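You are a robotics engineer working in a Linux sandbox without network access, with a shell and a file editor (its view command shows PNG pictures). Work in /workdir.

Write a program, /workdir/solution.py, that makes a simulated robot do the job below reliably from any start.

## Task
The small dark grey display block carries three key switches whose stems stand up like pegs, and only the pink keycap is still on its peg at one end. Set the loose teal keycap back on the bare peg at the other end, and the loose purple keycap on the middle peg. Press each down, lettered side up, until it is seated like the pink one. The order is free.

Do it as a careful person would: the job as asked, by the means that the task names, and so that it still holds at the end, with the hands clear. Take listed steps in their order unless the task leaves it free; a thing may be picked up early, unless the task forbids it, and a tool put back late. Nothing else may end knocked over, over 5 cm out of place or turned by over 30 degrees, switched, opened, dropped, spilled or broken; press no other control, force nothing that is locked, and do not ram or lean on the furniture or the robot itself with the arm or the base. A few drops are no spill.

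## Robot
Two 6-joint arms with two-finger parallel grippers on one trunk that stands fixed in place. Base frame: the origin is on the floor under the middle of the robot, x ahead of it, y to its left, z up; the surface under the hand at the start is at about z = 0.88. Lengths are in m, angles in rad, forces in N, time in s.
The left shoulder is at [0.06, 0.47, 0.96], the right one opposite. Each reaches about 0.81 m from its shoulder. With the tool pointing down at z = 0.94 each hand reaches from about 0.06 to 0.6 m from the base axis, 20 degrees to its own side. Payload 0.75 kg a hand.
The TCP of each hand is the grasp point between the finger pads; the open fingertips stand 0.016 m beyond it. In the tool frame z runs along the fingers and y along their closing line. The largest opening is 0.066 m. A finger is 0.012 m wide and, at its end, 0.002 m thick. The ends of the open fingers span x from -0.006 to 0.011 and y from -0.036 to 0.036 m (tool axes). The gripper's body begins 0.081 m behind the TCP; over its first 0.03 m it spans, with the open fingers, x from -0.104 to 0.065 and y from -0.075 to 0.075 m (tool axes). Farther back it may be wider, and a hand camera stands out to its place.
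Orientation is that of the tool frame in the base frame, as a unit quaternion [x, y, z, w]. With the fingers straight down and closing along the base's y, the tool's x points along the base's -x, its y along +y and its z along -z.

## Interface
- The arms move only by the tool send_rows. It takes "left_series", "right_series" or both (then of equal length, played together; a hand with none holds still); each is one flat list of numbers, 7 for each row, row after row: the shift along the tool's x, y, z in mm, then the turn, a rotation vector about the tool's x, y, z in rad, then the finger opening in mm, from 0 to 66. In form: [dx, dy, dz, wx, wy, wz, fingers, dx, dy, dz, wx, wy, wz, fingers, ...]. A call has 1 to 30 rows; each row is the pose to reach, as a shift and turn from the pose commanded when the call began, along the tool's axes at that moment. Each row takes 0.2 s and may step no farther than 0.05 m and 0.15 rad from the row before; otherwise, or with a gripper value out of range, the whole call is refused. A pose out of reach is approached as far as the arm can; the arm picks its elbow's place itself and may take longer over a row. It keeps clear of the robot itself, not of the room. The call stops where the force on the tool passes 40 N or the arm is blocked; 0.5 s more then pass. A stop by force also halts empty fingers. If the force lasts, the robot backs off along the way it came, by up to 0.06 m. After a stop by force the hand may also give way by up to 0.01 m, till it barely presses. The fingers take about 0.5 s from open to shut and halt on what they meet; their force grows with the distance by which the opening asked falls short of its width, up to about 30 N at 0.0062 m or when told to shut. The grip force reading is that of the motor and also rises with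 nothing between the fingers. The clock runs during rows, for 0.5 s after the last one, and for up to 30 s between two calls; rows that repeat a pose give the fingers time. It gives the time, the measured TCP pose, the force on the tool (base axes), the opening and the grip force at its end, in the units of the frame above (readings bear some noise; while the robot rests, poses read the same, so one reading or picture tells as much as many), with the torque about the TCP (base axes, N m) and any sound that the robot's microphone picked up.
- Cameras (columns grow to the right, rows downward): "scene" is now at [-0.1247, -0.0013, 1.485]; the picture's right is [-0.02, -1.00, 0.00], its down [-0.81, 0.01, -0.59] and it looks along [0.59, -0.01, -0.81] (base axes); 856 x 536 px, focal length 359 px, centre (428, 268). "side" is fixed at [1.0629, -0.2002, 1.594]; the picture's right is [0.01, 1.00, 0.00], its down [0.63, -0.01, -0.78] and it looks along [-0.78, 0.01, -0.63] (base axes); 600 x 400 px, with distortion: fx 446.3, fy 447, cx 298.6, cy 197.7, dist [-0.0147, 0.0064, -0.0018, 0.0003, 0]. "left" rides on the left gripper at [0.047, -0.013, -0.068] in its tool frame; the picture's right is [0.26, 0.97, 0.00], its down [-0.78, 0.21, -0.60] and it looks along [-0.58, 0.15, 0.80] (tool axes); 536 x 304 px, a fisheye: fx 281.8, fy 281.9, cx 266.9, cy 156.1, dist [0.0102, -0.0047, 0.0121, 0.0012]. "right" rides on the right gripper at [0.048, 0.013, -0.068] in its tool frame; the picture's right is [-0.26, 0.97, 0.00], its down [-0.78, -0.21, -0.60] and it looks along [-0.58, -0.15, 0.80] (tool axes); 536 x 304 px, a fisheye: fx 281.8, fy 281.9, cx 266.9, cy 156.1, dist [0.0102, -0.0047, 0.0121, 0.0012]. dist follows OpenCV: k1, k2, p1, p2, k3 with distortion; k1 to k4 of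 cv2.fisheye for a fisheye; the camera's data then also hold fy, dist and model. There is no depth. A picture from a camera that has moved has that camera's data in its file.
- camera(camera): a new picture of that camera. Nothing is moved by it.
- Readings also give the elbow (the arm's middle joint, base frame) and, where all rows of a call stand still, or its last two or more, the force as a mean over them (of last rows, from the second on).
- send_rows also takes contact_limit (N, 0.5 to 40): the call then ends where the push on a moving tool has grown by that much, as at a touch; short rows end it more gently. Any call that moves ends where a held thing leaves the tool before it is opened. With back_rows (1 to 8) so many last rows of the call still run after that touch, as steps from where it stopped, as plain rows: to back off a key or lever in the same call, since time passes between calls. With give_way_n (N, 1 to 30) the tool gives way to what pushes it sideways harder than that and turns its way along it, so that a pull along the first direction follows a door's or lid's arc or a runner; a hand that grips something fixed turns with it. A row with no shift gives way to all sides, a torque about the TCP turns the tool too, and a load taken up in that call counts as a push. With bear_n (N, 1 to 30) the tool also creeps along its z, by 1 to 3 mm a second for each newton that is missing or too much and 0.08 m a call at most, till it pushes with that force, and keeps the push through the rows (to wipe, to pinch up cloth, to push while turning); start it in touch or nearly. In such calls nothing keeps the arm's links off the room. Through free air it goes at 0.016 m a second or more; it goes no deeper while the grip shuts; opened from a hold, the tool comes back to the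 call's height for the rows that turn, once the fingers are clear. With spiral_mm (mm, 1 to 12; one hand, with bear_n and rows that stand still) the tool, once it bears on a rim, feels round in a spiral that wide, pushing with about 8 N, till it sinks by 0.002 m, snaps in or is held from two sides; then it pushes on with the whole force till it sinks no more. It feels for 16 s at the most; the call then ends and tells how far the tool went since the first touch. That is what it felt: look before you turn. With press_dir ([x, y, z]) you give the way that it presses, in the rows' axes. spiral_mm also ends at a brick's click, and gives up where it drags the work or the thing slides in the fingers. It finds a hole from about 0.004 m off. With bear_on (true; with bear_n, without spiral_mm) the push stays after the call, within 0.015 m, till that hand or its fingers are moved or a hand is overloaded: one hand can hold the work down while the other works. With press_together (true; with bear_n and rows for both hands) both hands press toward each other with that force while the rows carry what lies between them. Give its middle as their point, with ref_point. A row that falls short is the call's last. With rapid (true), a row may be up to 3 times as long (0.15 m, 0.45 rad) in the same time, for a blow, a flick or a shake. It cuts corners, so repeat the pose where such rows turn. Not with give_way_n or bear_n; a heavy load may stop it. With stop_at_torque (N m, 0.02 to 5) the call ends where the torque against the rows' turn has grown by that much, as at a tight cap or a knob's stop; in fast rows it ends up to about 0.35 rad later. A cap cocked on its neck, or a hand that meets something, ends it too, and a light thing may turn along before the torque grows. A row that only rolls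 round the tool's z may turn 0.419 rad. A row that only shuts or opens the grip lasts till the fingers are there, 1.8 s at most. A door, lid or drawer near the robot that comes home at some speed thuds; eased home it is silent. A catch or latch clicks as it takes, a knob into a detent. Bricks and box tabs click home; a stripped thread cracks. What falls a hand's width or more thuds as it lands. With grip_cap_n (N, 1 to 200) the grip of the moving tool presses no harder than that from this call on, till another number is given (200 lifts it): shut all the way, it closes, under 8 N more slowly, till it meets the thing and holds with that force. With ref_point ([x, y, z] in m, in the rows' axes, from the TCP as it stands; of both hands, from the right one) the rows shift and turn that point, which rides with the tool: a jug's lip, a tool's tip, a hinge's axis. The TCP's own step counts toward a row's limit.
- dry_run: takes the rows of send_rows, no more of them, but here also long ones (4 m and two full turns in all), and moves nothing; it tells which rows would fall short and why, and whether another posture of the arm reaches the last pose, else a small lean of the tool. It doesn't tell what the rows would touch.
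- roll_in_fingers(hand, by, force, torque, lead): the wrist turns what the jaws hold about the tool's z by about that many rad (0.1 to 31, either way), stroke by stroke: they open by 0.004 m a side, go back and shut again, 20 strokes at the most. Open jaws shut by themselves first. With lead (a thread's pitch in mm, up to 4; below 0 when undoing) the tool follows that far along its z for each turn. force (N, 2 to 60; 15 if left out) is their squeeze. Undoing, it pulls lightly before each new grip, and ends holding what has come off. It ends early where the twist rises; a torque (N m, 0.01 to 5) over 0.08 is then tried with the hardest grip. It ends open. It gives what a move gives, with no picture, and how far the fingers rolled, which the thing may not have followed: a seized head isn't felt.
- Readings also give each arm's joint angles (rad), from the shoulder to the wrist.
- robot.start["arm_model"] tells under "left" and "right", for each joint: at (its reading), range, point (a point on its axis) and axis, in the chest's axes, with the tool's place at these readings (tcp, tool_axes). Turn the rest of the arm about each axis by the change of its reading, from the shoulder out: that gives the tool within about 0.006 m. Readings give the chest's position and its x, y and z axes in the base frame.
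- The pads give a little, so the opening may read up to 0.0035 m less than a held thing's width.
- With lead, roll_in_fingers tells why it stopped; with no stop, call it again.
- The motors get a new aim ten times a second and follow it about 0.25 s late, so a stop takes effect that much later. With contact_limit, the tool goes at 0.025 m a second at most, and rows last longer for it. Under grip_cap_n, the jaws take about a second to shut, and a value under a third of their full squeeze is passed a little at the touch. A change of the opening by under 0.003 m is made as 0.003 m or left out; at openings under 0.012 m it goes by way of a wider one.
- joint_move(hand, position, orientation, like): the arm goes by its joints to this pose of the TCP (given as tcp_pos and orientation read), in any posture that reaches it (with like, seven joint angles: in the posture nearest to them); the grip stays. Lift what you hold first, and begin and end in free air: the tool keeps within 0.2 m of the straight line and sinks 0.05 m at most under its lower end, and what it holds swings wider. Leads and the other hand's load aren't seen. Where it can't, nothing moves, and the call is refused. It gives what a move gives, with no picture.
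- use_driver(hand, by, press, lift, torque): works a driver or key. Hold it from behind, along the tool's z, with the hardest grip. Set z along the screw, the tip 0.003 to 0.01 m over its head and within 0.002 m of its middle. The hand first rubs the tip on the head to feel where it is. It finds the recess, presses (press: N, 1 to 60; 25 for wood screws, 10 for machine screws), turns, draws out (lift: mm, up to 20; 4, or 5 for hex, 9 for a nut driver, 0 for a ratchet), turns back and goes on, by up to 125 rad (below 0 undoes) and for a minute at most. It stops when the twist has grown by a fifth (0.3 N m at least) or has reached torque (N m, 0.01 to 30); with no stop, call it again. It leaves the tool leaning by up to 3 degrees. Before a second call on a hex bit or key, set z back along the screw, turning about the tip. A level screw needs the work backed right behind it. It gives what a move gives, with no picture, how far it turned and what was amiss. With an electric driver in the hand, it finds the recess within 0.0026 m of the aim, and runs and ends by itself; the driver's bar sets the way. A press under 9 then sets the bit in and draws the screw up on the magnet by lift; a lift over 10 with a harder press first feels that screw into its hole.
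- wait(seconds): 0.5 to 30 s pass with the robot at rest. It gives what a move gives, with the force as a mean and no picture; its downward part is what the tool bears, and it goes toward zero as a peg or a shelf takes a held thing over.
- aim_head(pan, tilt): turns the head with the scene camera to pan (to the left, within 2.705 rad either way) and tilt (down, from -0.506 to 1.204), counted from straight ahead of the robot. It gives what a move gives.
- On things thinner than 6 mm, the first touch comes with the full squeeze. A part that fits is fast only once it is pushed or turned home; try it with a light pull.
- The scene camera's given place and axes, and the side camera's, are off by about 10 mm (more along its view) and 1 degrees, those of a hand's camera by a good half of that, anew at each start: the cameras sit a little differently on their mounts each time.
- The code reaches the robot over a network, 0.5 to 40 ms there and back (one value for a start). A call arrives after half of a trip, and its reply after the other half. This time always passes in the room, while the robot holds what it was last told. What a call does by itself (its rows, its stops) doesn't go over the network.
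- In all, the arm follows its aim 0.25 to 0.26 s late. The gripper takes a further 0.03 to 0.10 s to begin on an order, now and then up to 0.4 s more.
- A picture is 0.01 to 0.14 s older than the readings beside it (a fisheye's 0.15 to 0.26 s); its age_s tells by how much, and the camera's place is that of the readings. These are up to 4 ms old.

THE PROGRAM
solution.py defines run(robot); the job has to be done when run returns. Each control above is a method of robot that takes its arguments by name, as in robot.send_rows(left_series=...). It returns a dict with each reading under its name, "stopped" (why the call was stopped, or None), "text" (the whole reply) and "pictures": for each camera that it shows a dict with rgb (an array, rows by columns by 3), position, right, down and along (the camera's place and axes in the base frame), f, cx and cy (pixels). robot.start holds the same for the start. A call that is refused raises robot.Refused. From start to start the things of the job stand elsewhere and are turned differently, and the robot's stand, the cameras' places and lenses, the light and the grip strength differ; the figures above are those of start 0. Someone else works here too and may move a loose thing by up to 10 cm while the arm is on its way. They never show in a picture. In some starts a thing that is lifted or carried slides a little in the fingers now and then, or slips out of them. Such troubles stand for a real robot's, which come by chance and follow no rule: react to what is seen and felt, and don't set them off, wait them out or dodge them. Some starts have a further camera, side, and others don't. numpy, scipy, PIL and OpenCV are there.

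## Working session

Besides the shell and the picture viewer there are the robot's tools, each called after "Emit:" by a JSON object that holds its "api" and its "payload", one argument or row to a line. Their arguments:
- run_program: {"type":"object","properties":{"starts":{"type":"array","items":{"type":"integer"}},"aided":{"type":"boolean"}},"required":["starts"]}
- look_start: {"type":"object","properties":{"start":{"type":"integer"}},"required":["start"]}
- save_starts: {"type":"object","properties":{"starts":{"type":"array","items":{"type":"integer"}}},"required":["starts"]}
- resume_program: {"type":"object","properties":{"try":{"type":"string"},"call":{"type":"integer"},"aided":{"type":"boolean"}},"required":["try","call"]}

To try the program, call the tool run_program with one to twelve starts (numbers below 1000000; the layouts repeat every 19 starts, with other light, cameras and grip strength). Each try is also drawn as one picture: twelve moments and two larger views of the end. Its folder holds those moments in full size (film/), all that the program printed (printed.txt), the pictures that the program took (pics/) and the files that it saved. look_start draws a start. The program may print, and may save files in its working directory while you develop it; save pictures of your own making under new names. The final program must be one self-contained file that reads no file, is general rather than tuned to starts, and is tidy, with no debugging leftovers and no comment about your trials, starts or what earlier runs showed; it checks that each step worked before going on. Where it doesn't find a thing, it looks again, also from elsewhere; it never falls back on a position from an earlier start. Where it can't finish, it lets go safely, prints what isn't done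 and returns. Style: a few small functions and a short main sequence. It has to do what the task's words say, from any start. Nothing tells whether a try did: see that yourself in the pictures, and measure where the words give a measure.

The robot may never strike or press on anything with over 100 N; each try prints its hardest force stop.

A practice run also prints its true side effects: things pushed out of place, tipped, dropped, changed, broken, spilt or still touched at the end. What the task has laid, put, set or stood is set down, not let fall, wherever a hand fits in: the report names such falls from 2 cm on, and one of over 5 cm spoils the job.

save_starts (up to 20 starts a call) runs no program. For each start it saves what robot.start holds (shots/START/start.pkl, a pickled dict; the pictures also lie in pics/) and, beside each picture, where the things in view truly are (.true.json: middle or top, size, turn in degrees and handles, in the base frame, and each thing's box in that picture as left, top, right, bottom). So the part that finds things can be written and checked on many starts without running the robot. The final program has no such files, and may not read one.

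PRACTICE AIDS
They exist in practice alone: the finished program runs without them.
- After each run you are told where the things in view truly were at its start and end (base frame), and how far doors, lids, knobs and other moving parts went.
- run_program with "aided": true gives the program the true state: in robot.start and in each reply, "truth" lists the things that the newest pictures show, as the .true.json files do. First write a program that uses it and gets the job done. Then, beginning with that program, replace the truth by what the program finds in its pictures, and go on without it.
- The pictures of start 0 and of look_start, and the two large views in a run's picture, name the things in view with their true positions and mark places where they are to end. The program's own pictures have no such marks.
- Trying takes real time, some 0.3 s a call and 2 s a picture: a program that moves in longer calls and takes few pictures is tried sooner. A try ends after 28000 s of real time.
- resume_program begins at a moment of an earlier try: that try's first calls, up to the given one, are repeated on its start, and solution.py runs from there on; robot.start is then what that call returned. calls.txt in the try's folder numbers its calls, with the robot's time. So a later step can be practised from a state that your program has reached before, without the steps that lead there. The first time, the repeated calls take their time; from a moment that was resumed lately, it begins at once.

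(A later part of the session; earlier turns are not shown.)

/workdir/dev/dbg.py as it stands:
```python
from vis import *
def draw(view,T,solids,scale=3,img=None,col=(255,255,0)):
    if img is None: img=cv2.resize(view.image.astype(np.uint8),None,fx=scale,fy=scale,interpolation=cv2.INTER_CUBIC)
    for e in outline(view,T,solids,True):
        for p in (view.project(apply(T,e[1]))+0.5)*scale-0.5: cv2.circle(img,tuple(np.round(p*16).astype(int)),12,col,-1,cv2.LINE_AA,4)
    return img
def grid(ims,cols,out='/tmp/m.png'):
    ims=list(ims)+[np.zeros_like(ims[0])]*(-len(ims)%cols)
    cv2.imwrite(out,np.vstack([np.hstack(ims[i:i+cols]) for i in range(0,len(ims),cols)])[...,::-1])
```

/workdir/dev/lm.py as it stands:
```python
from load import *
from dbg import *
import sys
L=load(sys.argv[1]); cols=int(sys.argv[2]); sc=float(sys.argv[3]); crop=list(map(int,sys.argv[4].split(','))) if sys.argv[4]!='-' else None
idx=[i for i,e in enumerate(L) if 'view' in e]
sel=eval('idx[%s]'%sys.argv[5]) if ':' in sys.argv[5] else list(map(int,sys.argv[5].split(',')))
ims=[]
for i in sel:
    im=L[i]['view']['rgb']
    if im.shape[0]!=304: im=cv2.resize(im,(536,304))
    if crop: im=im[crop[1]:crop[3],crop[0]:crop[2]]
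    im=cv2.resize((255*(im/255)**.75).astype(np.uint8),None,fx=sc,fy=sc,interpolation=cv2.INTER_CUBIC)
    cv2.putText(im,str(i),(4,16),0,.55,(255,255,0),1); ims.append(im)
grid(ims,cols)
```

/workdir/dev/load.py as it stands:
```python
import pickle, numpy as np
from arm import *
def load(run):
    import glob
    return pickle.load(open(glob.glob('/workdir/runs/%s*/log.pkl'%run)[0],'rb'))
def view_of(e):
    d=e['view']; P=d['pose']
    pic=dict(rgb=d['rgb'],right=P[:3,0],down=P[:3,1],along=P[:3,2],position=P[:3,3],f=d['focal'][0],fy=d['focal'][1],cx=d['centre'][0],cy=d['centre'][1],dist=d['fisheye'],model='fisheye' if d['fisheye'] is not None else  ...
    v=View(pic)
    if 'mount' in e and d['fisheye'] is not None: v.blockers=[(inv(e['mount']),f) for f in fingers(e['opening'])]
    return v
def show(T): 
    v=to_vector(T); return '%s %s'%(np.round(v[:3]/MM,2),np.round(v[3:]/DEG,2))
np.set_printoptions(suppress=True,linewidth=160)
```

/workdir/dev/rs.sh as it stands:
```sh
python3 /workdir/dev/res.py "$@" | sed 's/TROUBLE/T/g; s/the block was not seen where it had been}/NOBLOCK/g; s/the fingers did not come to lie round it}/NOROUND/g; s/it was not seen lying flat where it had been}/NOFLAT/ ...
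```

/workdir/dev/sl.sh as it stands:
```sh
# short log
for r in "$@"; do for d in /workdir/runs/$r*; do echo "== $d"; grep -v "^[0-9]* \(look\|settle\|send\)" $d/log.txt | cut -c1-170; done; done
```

View /workdir/runs/032_start7/film.png

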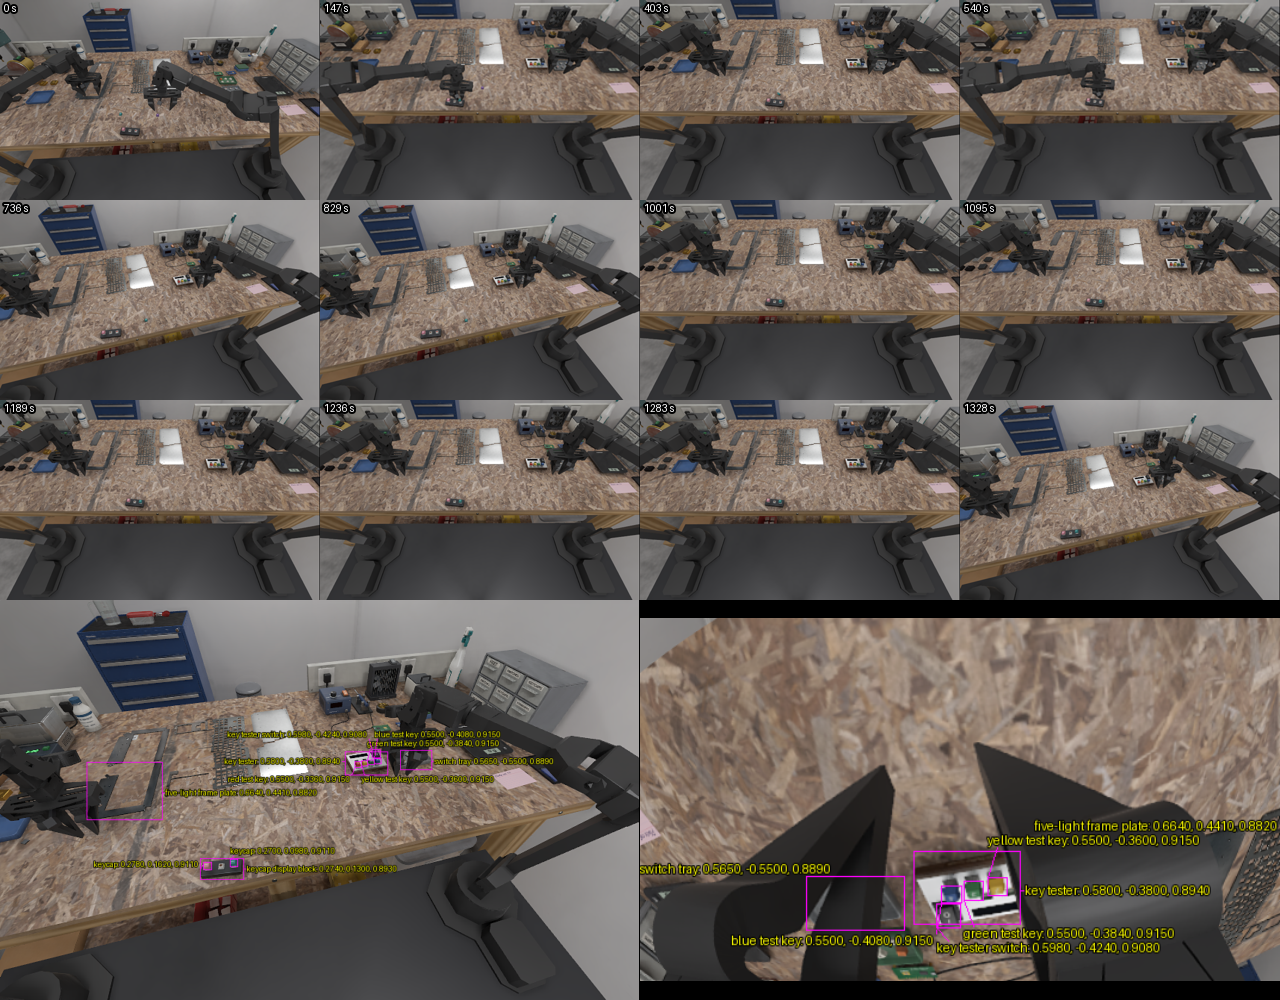

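```bash
cd /workdir/dev; grep "^242 " ../runs/032_start7/log.txt; grep -h "left the tool" ../runs/0[23]*/log.txt | grep send | sed 's/stopped in row.*measured one//' | cut -c1-220 | tail -40; sh rs.sh 032 | head -1
```

```text
242 send l t297.1 p[277.9, 119.8, 948.5] lag[0.0, 0.0, 0.0] F[-0.3, -1.5, -0.1] op0.0 g25.5 stopped in row 8 (left hand): the held thing left the tool; the commanded pose is now the measured one {heard: thud, stopped in row 8 (left hand): the held thing left the tool; the commanded pose is now the measured one}
49 send l t57.5 p[252.2, 110.3, 932.9] lag[0.0, 0.0, 0.0] F[-2.4, 2.3, -1.4] op0.0 g11.7 }
165 send l t183.6 p[385.6, 123.5, 933.8] lag[0.0, 0.0, 0.0] F[-0.9, 1.9, -0.7] op0.0 g19.3 }
205 send l t224.7 p[386.8, 123.6, 939.8] lag[0.0, 0.0, 0.0] F[2.3, -1.2, 0.5] op0.0 g13.6 }
255 send l t278.8 p[243.1, 109.0, 952.7] lag[0.0, 0.0, 0.0] F[-1.4, 2.4, -0.4] op0.0 g18.7 }
119 send r t131.7 p[377.9, -4.1, 949.9] lag[0.0, 0.0, 0.0] F[10.2, 16.4, 6.1] op0.0 g5.6 }
59 send l t62.1 p[353.9, 9.0, 944.4] lag[0.0, 0.0, 0.0] F[11.5, -15.1, 5.6] op0.0 g0.1 }
96 send r t105.4 p[380.2, -66.4, 939.1] lag[0.0, 0.0, 0.0] F[-4.2, -6.1, -2.9] op0.2 g0.1 }
325 send l t472.0 p[372.2, 122.3, 946.8] lag[0.0, 0.0, 0.0] F[1.7, 0.0, 0.3] op0.0 g8.4 }
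326 send l t473.0 p[372.5, 122.1, 946.8] lag[0.0, 0.0, 0.0] F[5.1, -6.0, 2.7] op0.0 g8.9 }
368 send l t522.2 p[348.5, 8.0, 948.2] lag[0.0, 0.0, 0.0] F[8.8, -14.2, 5.0] op0.0 g25.9 }
47 send l t62.2 p[472.6, 83.3, 934.5] lag[0.0, 0.0, 0.0] F[-13.1, 12.7, -4.7] op0.0 g6.3 }
40 send l t43.7 p[404.9, 98.8, 949.6] lag[0.0, 0.0, 0.0] F[4.7, -5.3, 2.9] op0.0 g19.5 }
42 send l t49.0 p[364.2, 115.6, 943.9] lag[0.0, 0.0, 0.0] F[4.3, -4.2, 1.8] op0.0 g0.1 }
78 send r t94.0 p[320.8, 18.5, 935.0] lag[0.0, 0.0, 0.0] F[6.6, 11.8, 3.9] op0.0 g0.1 }
40 send l t46.1 p[342.0, 121.3, 946.1] lag[0.0, 0.0, 0.0] F[2.5, -3.1, 1.5] op0.3 g0.1 }
249 send r t364.3 p[376.2, 9.5, 911.0] lag[0.0, 0.0, 0.0] F[-3.0, -4.2, -0.7] op0.0 g25.9 }
272 send r t291.9 p[308.4, 72.0, 951.2] lag[0.0, 0.0, 0.0] F[-4.3, -10.4, -3.8] op0.0 g25.9 }
461 send l t479.6 p[379.6, 125.7, 952.0] lag[0.0, 0.0, 0.0] F[0.3, -0.3, 0.4] op0.0 g14.0 }
599 send l t604.7 p[379.8, 29.2, 949.7] lag[0.0, 0.0, 0.0] F[3.3, -3.7, 1.8] op0.0 g17.8 }
938 send l t992.3 p[369.6, 125.7, 959.9] lag[0.0, 0.0, 0.0] F[3.0, -3.2, 1.0] op0.0 g0.1 }
283 send l t309.4 p[289.7, 24.4, 917.1] lag[0.0, 0.0, 0.0] F[3.0, -3.9, 2.4] op15.6 g4.6 }
375 send l t424.3 p[377.7, 32.2, 948.4] lag[0.0, 0.0, 0.0] F[8.7, -14.6, 4.5] op0.0 g0.7 }
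122 send l t147.1 p[440.1, 78.6, 951.8] lag[0.0, 0.0, 0.0] F[-0.1, -0.1, -0.4] op0.0 g23.5 }
176 send l t212.1 p[453.1, 68.7, 920.3] lag[0.0, 0.0, 0.0] F[-3.5, 4.1, -0.7] op0.0 g23.4 }
230 send l t278.5 p[452.1, 70.1, 918.1] lag[0.0, 0.0, 0.0] F[-7.7, 9.3, -3.3] op0.0 g6.0 }
366 send l t531.1 p[453.5, 71.4, 921.7] lag[0.0, 0.0, 0.0] F[-0.9, 1.8, -0.5] op0.0 g0.1 }
414 send l t592.5 p[453.1, 73.5, 918.7] lag[0.0, 0.0, 0.0] F[1.3, -3.1, 1.7] op6.3 g0.1 }
470 send l t660.8 p[421.1, 87.1, 952.2] lag[0.0, 0.0, 0.0] F[-6.2, 8.0, -3.5] op0.0 g2.4 }
537 send l t742.3 p[483.0, 71.6, 928.2] lag[0.0, 0.0, 0.0] F[-13.8, 13.6, -5.9] op0.0 g0.0 }
1160 send l t1658.6 p[404.4, 61.6, 951.5] lag[0.0, 0.0, 0.0] F[-3.0, 5.9, -1.5] op0.0 g19.1 }
107 send l t122.3 p[360.6, 61.9, 915.5] lag[0.0, 0.0, 0.0] F[-0.2, 0.0, -1.1] op0.0 g0.1 }
156 send l t176.2 p[345.1, 158.8, 951.1] lag[0.0, 0.0, 0.0] F[5.5, -3.5, 2.1] op0.0 g15.2 }
518 send l t587.7 p[337.2, 80.9, 945.3] lag[0.0, 0.0, 0.0] F[0.0, 0.4, 1.7] op0.0 g26.1 }
36 send l t44.0 p[361.2, 169.0, 950.9] lag[0.0, 0.0, 0.0] F[6.9, -6.4, 3.2] op0.1 g0.1 }
73 send l t86.0 p[335.3, 100.6, 948.1] lag[0.0, 0.0, 0.0] F[4.2, -5.8, 2.6] op0.0 g26.0 }
133 send l t148.3 p[281.6, 105.5, 939.2] lag[0.0, 0.0, 0.0] F[-2.8, 5.6, -4.0] op0.0 g0.0 }
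242 send l t297.1 p[277.9, 119.8, 948.5] lag[0.0, 0.0, 0.0] F[-0.3, -1.5, -0.1] op0.0 g25.5 }
405 send l t539.5 p[277.4, 99.0, 948.6] lag[0.0, 0.0, 0.0] F[-3.1, 4.5, -1.2] op0.0 g0.0 }
215 send l t245.9 p[348.5, 111.6, 931.2] lag[0.0, 0.0, 0.0] F[-1.4, 0.4, -0.3] op0.0 g17.1 }
466 send l t558.1 p[411.2, 117.7, 894.9] lag[0.0, 0.0, 0.0] F[-4.0, 4.5, 0.2] op14.7 g3.5 }
032_start0 | 10:l c2.2 l12 DROP2,p:[-34,-10,28] T@73  locate[-34,-14,17] | 94:l c12.9 l16 relay T@123 row 12 SLIP  locate[-30,-32,0] | 147:l c2.5 l16 relay T@177 row 2 SLIP  locate[-32,-33,0] | 202:l c2.5 l16 relay T@231 row 2 SLIP  | 242:l c8.6 l24 T@251 MOVED | 260:l c8.2 l24 T@269 MOVED | 278:l c8.1 l24 T@292 MOVED | 301:l c8.3 l24 T@315 MOVED locate[-32,-32,1] | 338:l c2.5 l16 relay T@367 row 2 SLIP  locate[-34,-32,1] | 392:l c2.5 l16 relay T@415 row 2 SLIP  locate[-36,-32,0] | 440:l c2.4 l0 relay T@471 row 9 SLIP  locate[-41,-46,0] | 498:l c10.2 l12 T@541 row 4 SLIP  | 550:l c8.7 l24 T@559 MOVED | 568:l c8.3 l24 T@577 MOVED | 586:l c8.4 l24 T@595 MOVED | 604:l c8.8 l24 T@613 MOVED locate[22,29,8] | 639:l c41.5 l-16 relay T@714 row 4 (left hand): the force on the tool passed its  locate[36,39,6] | 743:l c9.7 l32 relay T@861 NOROUND locate[24,39,5] | 884:l c8.3 l32 relay T@896 row 6 (left hand): the force on the tool passed its  locate[11,31,10] | 919:l c13.3 l-16 relay T@948 row 4 (left hand): the force on the tool passed its  | 960:l c9.7 l-20 T@969 MOVED | 978:l c9.4 l-20 S(p6,
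```

```bash
cd /workdir/dev; sh sl.sh 032_start0 | grep -v "survey" | awk '$1>60 && $1<260'
```

```text
61 sight {agree: 0.83, b: [486.76, 44.27, 879.93]}
62 aside {aside: 0.59, miss: [0.89, -0.07, 9.34, -0.06, 0.14, 0.42]}
63 DROP {kind: 2, p: [-34.64, -10.29, 28.05]}
73 trouble {what: dropped on purpose}
80 sight {agree: 0.89, b: [489.42, 49.22, 877.52]}
83 sight {agree: 0.93, b: [483.22, 52.91, 866.53]}
86 sight {agree: 0.92, b: [484.7, 49.9, 871.6]}
89 sight {agree: 0.87, b: [485.06, 48.66, 873.45]}
92 sight {agree: 0.84, b: [483.73, 50.41, 868.69]}
93 locate {middle: [-34.31, -14.77, 17.35]}
94 plan {side: left, cost: 12.89, lean: 16.0, roll: [0.0, 0.0], yaws: [0.79, -45.0], to: [410.0, 90.0, 868.69]}
99 sight {agree: 0.84, b: [485.77, 44.22, 878.99]}
100 aside {aside: 9.31, miss: [0.12, 7.28, 23.32, -0.02, 1.74, 0.16]}
104 sight {agree: 0.78, b: [485.61, 42.45, 879.93]}
105 aside {aside: 1.94, miss: [2.68, -0.14, 11.07, -0.01, -0.16, 0.08]}
112 sunk {miss: 0.27}
114 sight {agree: 0.72, b: [484.99, 41.16, 880.12]}
115 aside {aside: 2.02, miss: [1.26, 1.58, 0.2, 1.13, 0.92, 0.29]}
120 sight {agree: 0.7, b: [485.84, 43.03, 879.67]}
123 trouble {what: stopped in row 12 (left hand): the held thing left the tool; the commanded pose is now the measured one}
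133 sight {agree: 0.9, b: [490.29, 49.34, 879.61]}
136 sight {agree: 0.86, b: [484.09, 53.33, 868.23]}
139 sight {agree: 0.9, b: [485.79, 50.26, 872.98]}
142 sight {agree: 0.92, b: [486.44, 49.33, 875.07]}
145 sight {agree: 0.97, b: [484.13, 50.41, 870.73]}
146 locate {middle: [-30.82, -32.89, 0.87]}
147 plan {side: left, cost: 2.55, lean: 16.0, roll: [0.0, 0.0], yaws: [0.56, -45.0], to: [410.0, 90.0, 870.73]}
152 sight {agree: 0.8, b: [485.68, 42.32, 880.94]}
153 aside {aside: 11.18, miss: [-0.17, 7.9, 28.75, 0.83, 0.8, 1.38]}
157 sight {agree: 0.82, b: [484.81, 40.33, 881.26]}
158 aside {aside: 0.94, miss: [1.83, -0.57, 14.27, -0.69, 0.29, -0.4]}
162 sight {agree: 0.8, b: [484.78, 39.61, 881.85]}
163 aside {aside: 1.17, miss: [0.53, 0.2, 9.2, -0.03, -0.6, -0.41]}
170 sunk {miss: -1.4}
172 sight {agree: 0.76, b: [484.06, 38.51, 881.92]}
173 aside {aside: 1.54, miss: [-0.5, 1.63, -1.38, 0.77, 0.6, -0.29]}
177 trouble {what: stopped in row 2 (left hand): the held thing left the tool; the commanded pose is now the measured one}
188 sight {agree: 0.89, b: [490.36, 49.31, 879.34]}
191 sight {agree: 0.89, b: [484.01, 53.66, 867.79]}
194 sight {agree: 0.85, b: [485.59, 50.41, 873.05]}
197 sight {agree: 0.95, b: [486.46, 49.35, 874.8]}
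200 sight {agree: 0.96, b: [484.23, 50.29, 870.52]}
201 locate {middle: [-32.62, -33.37, 0.43]}
202 plan {side: left, cost: 2.55, lean: 16.0, roll: [0.0, 0.0], yaws: [0.41, -45.0], to: [410.0, 90.0, 870.52]}
207 sight {agree: 0.82, b: [485.71, 42.23, 880.32]}
208 aside {aside: 11.58, miss: [0.41, 8.5, 28.15, 0.49, 1.1, 0.95]}
212 sight {agree: 0.73, b: [484.37, 40.19, 881.01]}
213 aside {aside: 2.71, miss: [2.19, 1.22, 13.74, -0.78, 0.0, 0.18]}
217 sight {agree: 0.77, b: [484.6, 39.62, 881.38]}
218 aside {aside: 0.3, miss: [1.18, -0.99, 9.02, -0.23, -0.68, -0.28]}
224 sunk {miss: -1.08}
226 sight {agree: 0.72, b: [484.01, 38.22, 881.57]}
227 aside {aside: 0.76, miss: [-0.23, 0.89, -1.37, 0.58, 0.47, -0.39]}
231 trouble {what: stopped in row 2 (left hand): the held thing left the tool; the commanded pose is now the measured one}
241 cap {roll: 0, agree: 0.92, v: [427.1, -21.21, 882.23, 1.08, 1.56, 2.06]}
242 plan {side: left, cost: 8.58, lean: 24.0, roll: [0.0, 0.0], yaws: [-87.95, -84.0], to: [478.56, 39.07, 909.13]}
250 cap {T: None, roll: 0, agree: 0.0, v: None}
251 trouble {what: it no longer lay as it had}
259 cap {roll: 0, agree: 0.91, v: [427.12, -21.08, 882.29, 0.89, 1.05, 2.12]}
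```

```bash
cd /workdir/dev; python3 lm.py 032_start0 3 1 - 240,249,171,225,290,967; grep "^\(24[0-9]\|25[01]\) " ../runs/032_start0/log.txt | cut -c1-200
```

```text
240 look 
241 cap {roll: 0, agree: 0.92, v: [427.1, -21.21, 882.23, 1.08, 1.56, 2.06]}
242 plan {side: left, cost: 8.58, lean: 24.0, roll: [0.0, 0.0], yaws: [-87.95, -84.0], to: [478.56, 39.07, 909.13]}
243 send r t305.4 p[446.7, -19.7, 967.3] lag[2.4, -0.9, -40.0] F[5.1, 4.9, -5.0] op66.0 g0.1  
244 send r t311.4 p[327.6, -358.6, 1060.9] lag[3.2, 4.6, -5.8] F[11.7, 6.0, 3.9] op66.0 g0.1  
245 send l t312.6 p[324.3, 364.8, 1062.8] lag[0.1, 2.1, -3.9] F[3.0, -1.6, -2.3] op34.0 g0.1  
246 send l t319.2 p[407.9, 44.5, 969.2] lag[-0.7, 4.2, 4.1] F[-15.4, 15.8, -4.2] op34.0 g0.1  
247 send l t321.8 p[425.9, -21.9, 949.5] lag[1.5, 3.0, 5.1] F[-18.9, 20.4, -4.7] op34.0 g0.1  
248 send l t322.9 p[427.7, -22.5, 941.6] lag[-0.8, 1.3, 7.4] F[-8.0, 10.0, 0.6] op34.0 g0.1  
249 look 
250 cap {T: None, roll: 0, agree: 0.0, v: None}
251 trouble {what: it no longer lay as it had}
```

View /tmp/m.png

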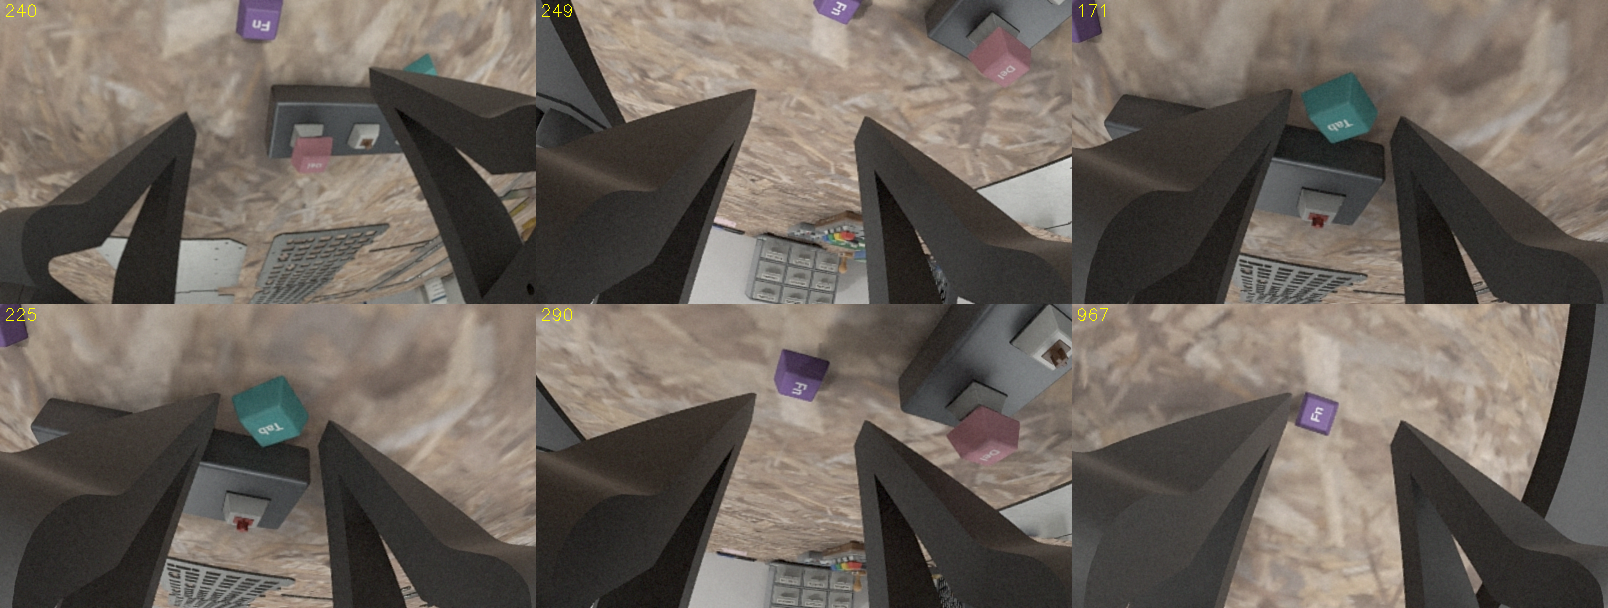

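```bash
cd /workdir/dev; grep -v "^[0-9]* \(look\|survey\)" ../runs/032_start0/log.txt | awk '$1>277 && $1<293' | cut -c1-190; echo; grep -v "^[0-9]* \(look\|survey\)" ../runs/032_start0/log.txt | awk '$1>620 && $1<716' | cut -c1-170
```

```text
278 plan {side: left, cost: 8.12, lean: 24.0, roll: [0.0, 0.0], yaws: [-87.83, -84.0], to: [478.31, 39.11, 908.97]}
279 send r t394.8 p[445.3, -20.9, 971.7] lag[2.5, -1.7, -35.6] F[2.7, 2.1, -6.8] op66.0 g0.0  
280 send r t400.6 p[328.3, -358.6, 1061.1] lag[3.9, 4.6, -5.6] F[12.6, 6.0, 4.8] op66.0 g0.0  
281 send l t401.8 p[324.9, 365.8, 1063.4] lag[0.1, 1.5, -3.3] F[5.8, -2.3, 0.1] op34.0 g0.0  
282 send l t408.4 p[408.8, 44.2, 969.2] lag[0.4, 3.6, 4.0] F[-15.1, 17.0, -5.6] op34.0 g0.1  
283 send l t411.0 p[424.9, -21.5, 950.1] lag[0.8, 3.2, 5.7] F[-18.8, 22.3, -4.7] op34.0 g0.0  
284 send l t411.9 p[426.7, -22.0, 938.3] lag[-0.7, 0.4, 4.9] F[-20.2, 19.3, -4.3] op34.0 g0.1  
286 cap {roll: 0, agree: 0.67, v: [432.16, -7.51, 878.83, 1.11, -4.03, -2.62]}
287 aside {aside: 9.62, miss: [12.23, -1.58, 39.69, -3.51, -1.78, 4.5]}
288 send l t415.8 p[431.4, -11.0, 910.0] lag[-0.2, -0.7, -1.7] F[4.8, -7.0, 2.3] op34.0 g0.1  
289 settle {miss: [0.61, 0.15, -0.84], turn: [-0.1, -0.04, -0.06], bias: [1.85, 12.28, 7.33, 1.42, -4.63, 2.61]}
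291 cap {T: None, roll: 0, agree: 0.0, v: None}
292 trouble {what: it no longer lay as it had}

622 send l t947.5 p[452.0, 35.6, 979.5] lag[-0.4, 3.3, 5.9] F[-17.0, 19.0, -6.5] op34.0 g0.2  
623 send l t948.9 p[461.0, 12.3, 973.3] lag[-0.0, 3.1, 6.4] F[-17.8, 21.1, -6.4] op34.0 g0.0  
625 sight {agree: 0.79, b: [490.8, 48.8, 878.2]}
626 send l t952.5 p[564.5, 48.6, 973.9] lag[-4.1, 1.1, 6.8] F[-22.0, 17.3, -4.7] op34.0 g0.2  
628 sight {agree: 1.0, b: [483.72, 50.88, 866.39]}
629 send l t956.8 p[515.4, 31.0, 962.6] lag[1.2, 0.1, -16.8] F[9.7, -8.3, -3.4] op34.0 g0.1  
631 sight {agree: 0.47, b: [489.47, 48.74, 875.05]}
632 send l t963.1 p[540.0, -10.1, 971.7] lag[-1.6, 2.5, 7.5] F[-18.6, 19.8, -2.8] op34.0 g0.0  
634 sight {agree: 0.82, b: [486.97, 48.34, 875.63]}
635 send l t967.7 p[493.0, 83.0, 971.7] lag[0.7, -2.9, -13.3] F[21.7, -20.4, 3.1] op34.0 g0.1  
637 sight {agree: 0.85, b: [484.52, 50.76, 871.02]}
638 locate {middle: [22.48, 29.8, 8.5]}
639 plan {side: left, cost: 41.48, lean: -16.0, roll: [0.0, 0.0], yaws: [164.97, -135.0], to: [410.0, 60.0, 871.02]}
640 send l t971.0 p[492.6, 84.0, 971.9] lag[0.3, -1.9, -13.1] F[17.9, -17.3, 1.1] op34.0 g0.0  
641 send l t977.6 p[504.9, 41.5, 957.3] lag[-0.6, 2.3, 7.4] F[-15.6, 17.1, -3.3] op34.0 g0.1  
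642 send l t980.0 p[509.6, 27.3, 951.1] lag[0.6, -0.1, 7.6] F[4.4, -4.0, 4.6] op34.0 g0.0  
643 send l t981.1 p[508.3, 28.3, 927.5] lag[-0.6, -1.3, 9.7] F[-12.3, 13.7, -1.9] op34.0 g0.0  
645 sight {agree: 0.73, b: [487.21, 43.96, 879.32]}
646 aside {aside: 8.87, miss: [2.28, -5.72, 26.94, 4.32, 8.18, -0.12]}
647 send l t986.5 p[513.8, 21.3, 915.4] lag[0.3, -0.1, 1.9] F[-19.1, 22.0, -5.3] op34.0 g0.0  
648 settle {miss: [0.32, 1.1, 2.53], turn: [-0.85, 1.96, -0.46], bias: [2.0, 12.63, 10.19, 3.57, -6.43, 2.23]}
650 sight {agree: 0.67, b: [488.41, 42.54, 881.27]}
651 aside {aside: 3.37, miss: [-0.41, -2.4, 14.01, 4.0, 2.5, 0.61]}
652 send l t990.6 p[514.2, 18.8, 907.8] lag[0.2, -0.2, -1.4] F[-1.2, 0.0, 1.0] op34.0 g0.1  
653 settle {miss: [-0.29, 1.13, -1.84], turn: [-2.23, 3.52, -1.12], bias: [2.16, 11.47, 11.26, 3.8, -7.11, 3.09]}
655 sight {agree: 0.75, b: [488.33, 41.47, 882.29]}
656 aside {aside: 1.06, miss: [-1.13, -0.57, 5.47, 1.98, 3.57, 0.4]}
657 send l t993.5 p[514.7, 18.2, 906.2] lag[1.4, -1.7, 9.5] F[-20.6, 24.8, -2.4] op34.0 g0.0  
658 send l t994.3 p[514.4, 18.4, 906.1] lag[1.2, -1.6, 11.2] F[-1.9, 1.1, 4.2] op34.0 g0.0  
659 send l t995.0 p[514.8, 18.4, 906.1] lag[1.7, -1.7, 13.0] F[-19.5, 24.7, -1.4] op34.3 g1.2  
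660 send l t995.8 p[514.6, 18.7, 906.0] lag[1.6, -1.6, 14.7] F[1.4, -0.7, 6.8] op34.0 g0.1  
661 send l t996.5 p[515.3, 18.6, 905.2] lag[2.5, -1.8, 15.6] F[-17.3, 21.7, -0.4] op34.3 g0.7  
662 send l t997.2 p[515.3, 18.6, 905.1] lag[2.6, -1.9, 16.8] F[-15.6, 18.9, 1.4] op34.3 g0.6  
663 send l t998.0 p[515.1, 18.7, 904.8] lag[2.5, -2.0, 17.8] F[5.8, -7.7, 8.7] op34.0 g0.0  
664 send l t998.8 p[515.8, 18.5, 904.0] lag[3.2, -2.3, 18.2] F[9.8, -10.6, 10.0] op34.0 g0.1  
665 send l t999.9 p[516.0, 18.3, 903.9] lag[0.1, -0.7, -0.6] F[6.2, -6.9, 1.4] op34.0 g0.1  
666 sunk {miss: 1.37}
668 sight {agree: 0.69, b: [487.47, 41.43, 881.66]}
669 aside {aside: 3.51, miss: [-3.63, -0.83, 2.51, 2.62, 4.61, 1.41]}
670 send l t1004.3 p[511.8, 16.0, 906.5] lag[-1.3, -1.5, -2.9] F[-4.4, 4.9, -2.8] op34.0 g0.2  
671 settle {miss: [-1.89, -0.2, -3.09], turn: [-2.69, 3.87, -1.45], bias: [1.6, 11.05, 9.83, 3.23, -5.92, 1.8]}
672 send l t1006.2 p[514.2, 16.4, 913.2] lag[0.8, -1.4, 3.0] F[-0.6, 2.2, 1.2] op34.0 g0.0  
673 settle {miss: [0.51, 0.2, 3.61], turn: [-2.72, 4.47, -1.47], bias: [1.63, 10.41, 14.33, 3.87, -7.84, 2.44]}
674 send l t1008.3 p[512.5, 18.5, 905.8] lag[-0.6, 0.5, -3.3] F[10.6, -12.9, 1.9] op34.0 g0.2  
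675 settle {miss: [-1.19, 2.3, -3.79], turn: [-2.45, 3.96, -1.41], bias: [1.88, 17.61, 5.33, 5.5, 1.16, -1.58]}
676 send l t1010.2 p[512.3, 19.3, 907.9] lag[-0.1, 1.1, 0.8] F[-8.3, 8.9, -0.7] op34.0 g0.0  
677 settle {miss: [-1.39, 3.1, -1.69], turn: [-2.2, 3.58, -1.12], bias: [2.19, 18.24, 3.5, 5.83, -0.77, -0.3]}
679 sight {agree: 0.69, b: [487.5, 42.06, 882.16]}
680 aside {aside: 0.89, miss: [-0.21, -0.47, 5.88, 2.11, 3.16, 0.62]}
681 send l t1014.0 p[513.0, 18.4, 906.3] lag[1.1, -0.5, 8.9] F[-22.6, 25.3, -3.4] op34.0 g0.3  
682 send l t1014.7 p[512.7, 18.6, 906.1] lag[1.0, -0.4, 10.7] F[2.7, -2.2, 5.2] op34.0 g0.1  
683 send l t1015.5 p[513.7, 18.4, 905.7] lag[2.1, -0.8, 12.3] F[-16.0, 19.0, 0.5] op34.0 g0.2  
684 send l t1016.2 p[513.9, 18.9, 905.1] lag[2.4, -0.4, 13.4] F[6.5, -7.9, 8.4] op34.0 g0.2  
685 send l t1017.0 p[514.1, 18.8, 904.9] lag[2.7, -0.6, 14.6] F[3.6, -3.3, 7.9] op34.0 g0.1  
686 send l t1017.7 p[514.3, 18.3, 904.6] lag[3.0, -1.3, 15.7] F[-18.6, 23.7, 0.6] op34.0 g0.3  
687 send l t1018.5 p[514.0, 18.6, 904.3] lag[2.8, -1.1, 16.6] F[6.7, -5.3, 8.9] op34.0 g0.0  
688 send l t1019.3 p[515.0, 18.4, 903.3] lag[3.9, -1.3, 16.6] F[-11.0, 14.1, 2.9] op34.3 g0.8  
689 send l t1020.2 p[515.5, 18.9, 903.5] lag[0.9, 0.0, 1.8] F[-8.0, 10.3, -1.9] op34.0 g0.1  
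690 sunk {miss: 1.28}
692 sight {agree: 0.71, b: [486.82, 41.9, 882.09]}
693 aside {aside: 3.73, miss: [-3.67, -1.1, 1.24, 1.62, 3.66, 1.19]}
694 send l t1024.8 p[511.9, 17.2, 909.6] lag[0.1, -0.8, 1.2] F[-11.6, 14.5, -2.4] op34.0 g0.0  
695 settle {miss: [-0.87, 0.32, -0.84], turn: [-1.91, 3.05, -0.88], bias: [1.92, 15.05, 8.0, 5.79, -5.0, 1.26]}
697 sight {agree: 0.75, b: [487.38, 42.64, 882.35]}
698 aside {aside: 1.39, miss: [-0.69, 1.81, 7.56, 2.66, 3.08, 0.41]}
699 send l t1027.8 p[511.3, 17.3, 906.5] lag[0.2, -1.6, 10.7] F[6.2, -7.2, 6.0] op34.0 g0.1  
700 send l t1028.5 p[512.0, 17.0, 905.5] lag[1.0, -2.1, 11.8] F[-19.5, 22.1, -1.2] op34.3 g0.9  
701 send l t1029.3 p[511.9, 17.2, 905.3] lag[1.1, -2.0, 13.3] F[1.2, -1.0, 6.9] op34.0 g0.1  
702 send l t1030.0 p[512.3, 17.0, 905.0] lag[1.6, -2.3, 14.6] F[-20.2, 23.4, -0.2] op34.3 g0.4  
703 send l t1030.8 p[512.0, 17.3, 905.0] lag[1.4, -2.1, 16.0] F[-4.4, 5.7, 5.2] op34.3 g0.7  
704 send l t1031.5 p[512.0, 17.2, 904.7] lag[1.5, -2.4, 17.1] F[5.8, -7.2, 8.6] op34.0 g1.0  
705 send l t1032.3 p[512.5, 17.1, 904.2] lag[2.1, -2.6, 17.9] F[5.5, -6.3, 9.2] op34.0 g0.4  
706 send l t1033.1 p[513.2, 17.5, 901.1] lag[2.8, -2.3, 15.8] F[-14.8, 17.9, 2.0] op34.3 g1.0  
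707 sunk {miss: -1.04}
709 sight {agree: 0.76, b: [486.63, 42.6, 882.25]}
710 aside {aside: 2.73, miss: [-2.31, 1.61, 0.79, 2.54, 3.2, 0.76]}
711 send l t1037.6 p[511.2, 17.2, 898.2] lag[0.8, -2.6, 12.9] F[-12.8, 16.6, 1.7] op8.8 g4.0  {grip_cap_n: 3}
712 send l t1038.8 p[511.3, 17.2, 898.2] lag[0.9, -2.6, 12.9] F[-12.0, 14.1, 1.5] op8.8 g3.2  {grip_cap_n: 5}
713 send l t1040.4 p[511.7, 17.6, 900.9] lag[0.0, 0.0, 0.0] F[-12.3, 14.0, -2.7] op8.8 g4.1 stopped in row 4 (left hand): the force on the tool passed its limit at 40 N (
714 trouble {what: stopped in row 4 (left hand): the force on the tool passed its limit at 40 N (the readings are from after the stop); the commanded pose is now the meas
715 send l t1041.1 p[511.5, 18.4, 898.3] lag[-0.1, 0.4, -1.7] F[21.8, -26.7, 7.3] op8.8 g3.8  {stops so far: 1, the hardest at 40 N}
```

```bash
cd /workdir/dev; python3 - <<'E'
from load import *
L=load('032_start0')
print([i for i,e in enumerate(L) if 'view' in e and 615<i<1000])
E
sh rs.sh 032 | head -1 | cut -c900-; python3 res.py 032 | head -1 | cut -c1500-
```

```text
[618, 619, 620, 621, 624, 627, 630, 633, 636, 644, 649, 654, 667, 678, 691, 696, 708, 722, 723, 724, 725, 728, 731, 734, 737, 740, 747, 752, 757, 770, 783, 796, 809, 822, 835, 848, 866, 869, 872, 875, 878, 881, 888, 901, 904, 907, 910, 913, 916, 924, 935, 942, 956, 958, 967, 974, 976, 985, 992, 997]
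(left hand): the force on the tool passed its  locate[11,31,10] | 919:l c13.3 l-16 relay T@948 row 4 (left hand): the force on the tool passed its  | 960:l c9.7 l-20 T@969 MOVED | 978:l c9.4 l-20 S(p6,
@948 row 4 (left hand): the force on the tool passed its  | 960:l c9.7 l-20 TROUBLE@969 it no longer lay as it had} | 978:l c9.4 l-20 snapped(p6,a3,F10) chk 0.82 0.92 0.9/2.6 locate[8,32,11] | 1083:l c8.4 l-16 relay | 1134:l c1.1 l-20 ROLL TROUBLE@1161 row 4 (left hand): the held thing  | 1173:l c2.2 l36 ROLL TROUBLE@1180 it no longer lay as it had} | 1190:l c2.2 l36 ROLL TROUBLE@1197 it no longer lay as it had}
```

```bash
cd /workdir/dev; python3 lm.py 032_start0 4 0.8 - 624,627,630,636,644,654,667,708,747,770,888,942,967,1179,1196,290 2>&1 | tail -3
```

```text
    im=L[i]['view']['rgb']
       ~~~~^^^^^^^^
KeyError: 'view'
```

View /tmp/m.png

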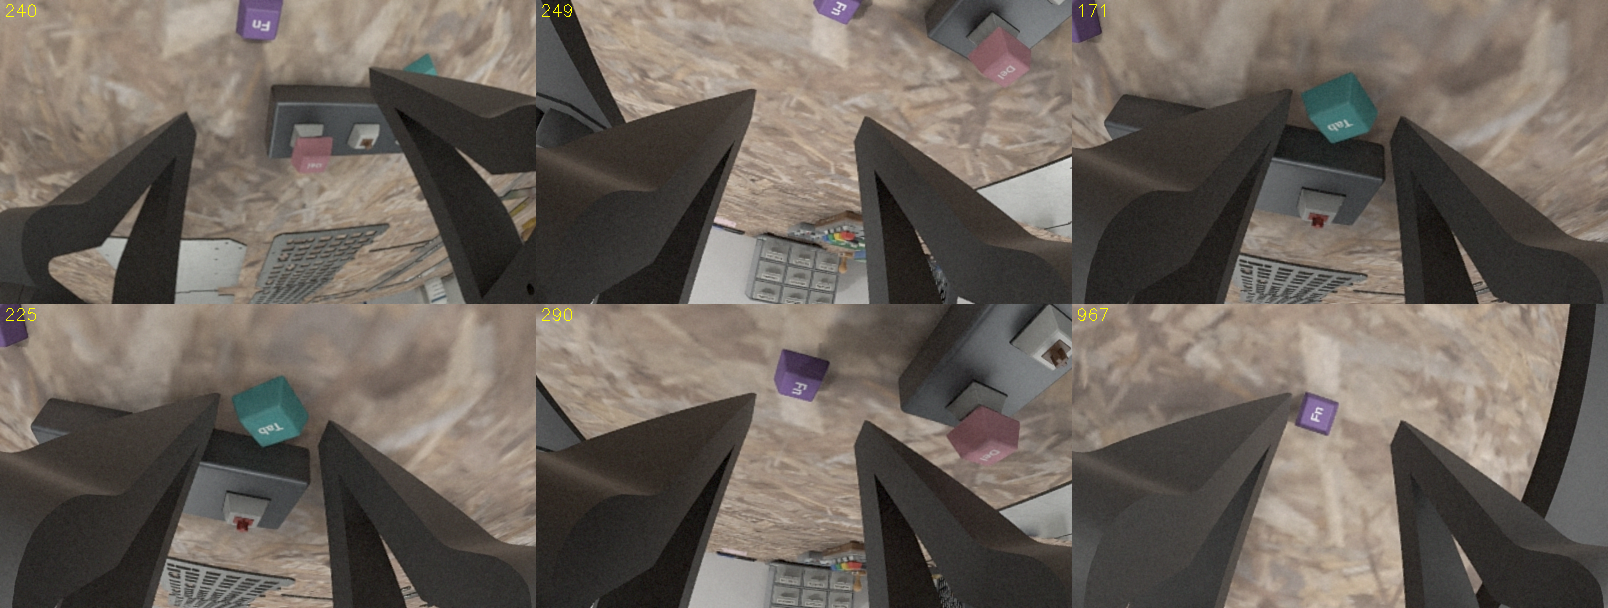

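```bash
cd /workdir/dev; python3 - <<'E'
from load import *
L=load('032_start0')
print([i for i,e in enumerate(L) if 'view' in e and 1100<i<1300])
E
python3 lm.py 032_start0 4 0.75 - 624,627,630,636,644,654,667,708,747,770,888,942 2>&1 | tail -3
```

```text
[1103, 1109, 1114, 1128, 1130, 1138, 1143, 1148, 1155, 1168, 1170, 1178, 1185, 1187, 1195]
```

View /tmp/m.png

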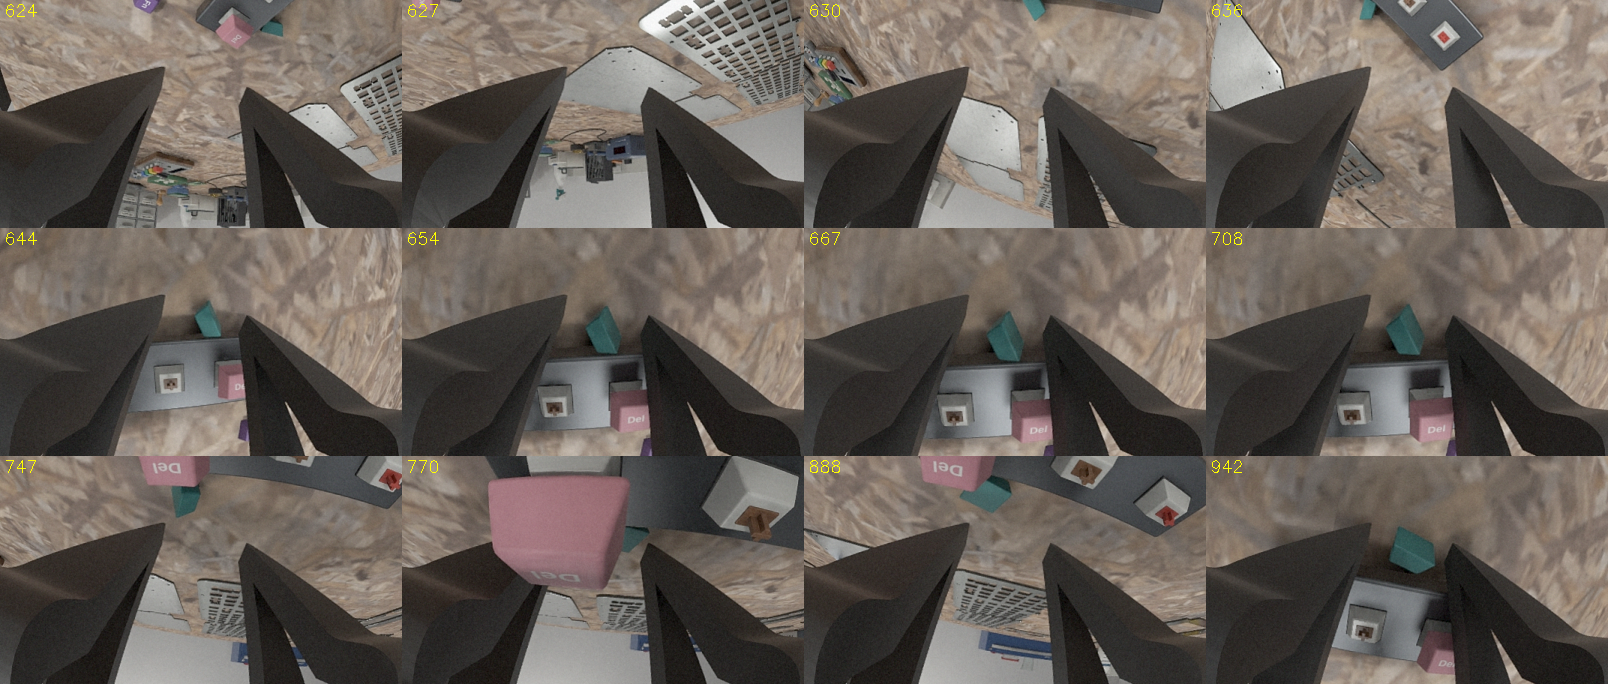

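```bash
cd /workdir/dev; cat load.py dbg.py; grep "^\(96[0-9]\|117[0-9]\|118[0-9]\|119[0-7]\) " ../runs/032_start0/log.txt | grep -v "send\|look\|survey" | cut -c1-200; python3 lm.py 032_start0 3 1 - 290,967,1170,1178,1187,1195
```

```text
import pickle, numpy as np
from arm import *
def load(run):
    import glob
    return pickle.load(open(glob.glob('/workdir/runs/%s*/log.pkl'%run)[0],'rb'))
def view_of(e):
    d=e['view']; P=d['pose']
    pic=dict(rgb=d['rgb'],right=P[:3,0],down=P[:3,1],along=P[:3,2],position=P[:3,3],f=d['focal'][0],fy=d['focal'][1],cx=d['centre'][0],cy=d['centre'][1],dist=d['fisheye'],model='fisheye' if d['fisheye'] is not None else None)
    v=View(pic)
    if 'mount' in e and d['fisheye'] is not None: v.blockers=[(inv(e['mount']),f) for f in fingers(e['opening'])]
    return v
def show(T): 
    v=to_vector(T); return '%s %s'%(np.round(v[:3]/MM,2),np.round(v[3:]/DEG,2))
np.set_printoptions(suppress=True,linewidth=160)
from vis import *
def draw(view,T,solids,scale=3,img=None,col=(255,255,0)):
    if img is None: img=cv2.resize(view.image.astype(np.uint8),None,fx=scale,fy=scale,interpolation=cv2.INTER_CUBIC)
    for e in outline(view,T,solids,True):
        for p in (view.project(apply(T,e[1]))+0.5)*scale-0.5: cv2.circle(img,tuple(np.round(p*16).astype(int)),12,col,-1,cv2.LINE_AA,4)
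    return img
def grid(ims,cols,out='/tmp/m.png'):
    ims=list(ims)+[np.zeros_like(ims[0])]*(-len(ims)%cols)
    cv2.imwrite(out,np.vstack([np.hstack(ims[i:i+cols]) for i in range(0,len(ims),cols)])[...,::-1])
960 plan {side: left, cost: 9.66, lean: -20.0, roll: [0.0, 0.0], yaws: [91.9, 90.0], to: [470.55, 57.05, 909.6]}
968 cap {T: None, roll: 0, agree: 0.0, v: None}
969 trouble {what: it no longer lay as it had}
1171 cap {T: None, roll: 0, agree: 0.0, v: None}
1172 cap {roll: 3.14, agree: 0.94, v: [402.06, 81.48, 874.36, 0.85, -1.05, 7.66]}
1173 plan {side: left, cost: 2.18, lean: 36.0, roll: [-180.0, -112.0], yaws: [-82.34, -135.0], to: [380.0, 90.0, 874.21]}
1179 cap {T: None, roll: -3.14, agree: 0.0, v: None}
1180 trouble {what: it no longer lay as it had}
1188 cap {T: None, roll: 0, agree: 0.0, v: None}
1189 cap {roll: 3.14, agree: 1.0, v: [402.01, 81.4, 874.47, 0.86, -1.02, 7.27]}
1190 plan {side: left, cost: 2.19, lean: 36.0, roll: [-180.0, -112.0], yaws: [-82.72, -135.0], to: [380.0, 90.0, 874.32]}
1196 cap {T: None, roll: -3.14, agree: 0.0, v: None}
1197 trouble {what: it no longer lay as it had}
```

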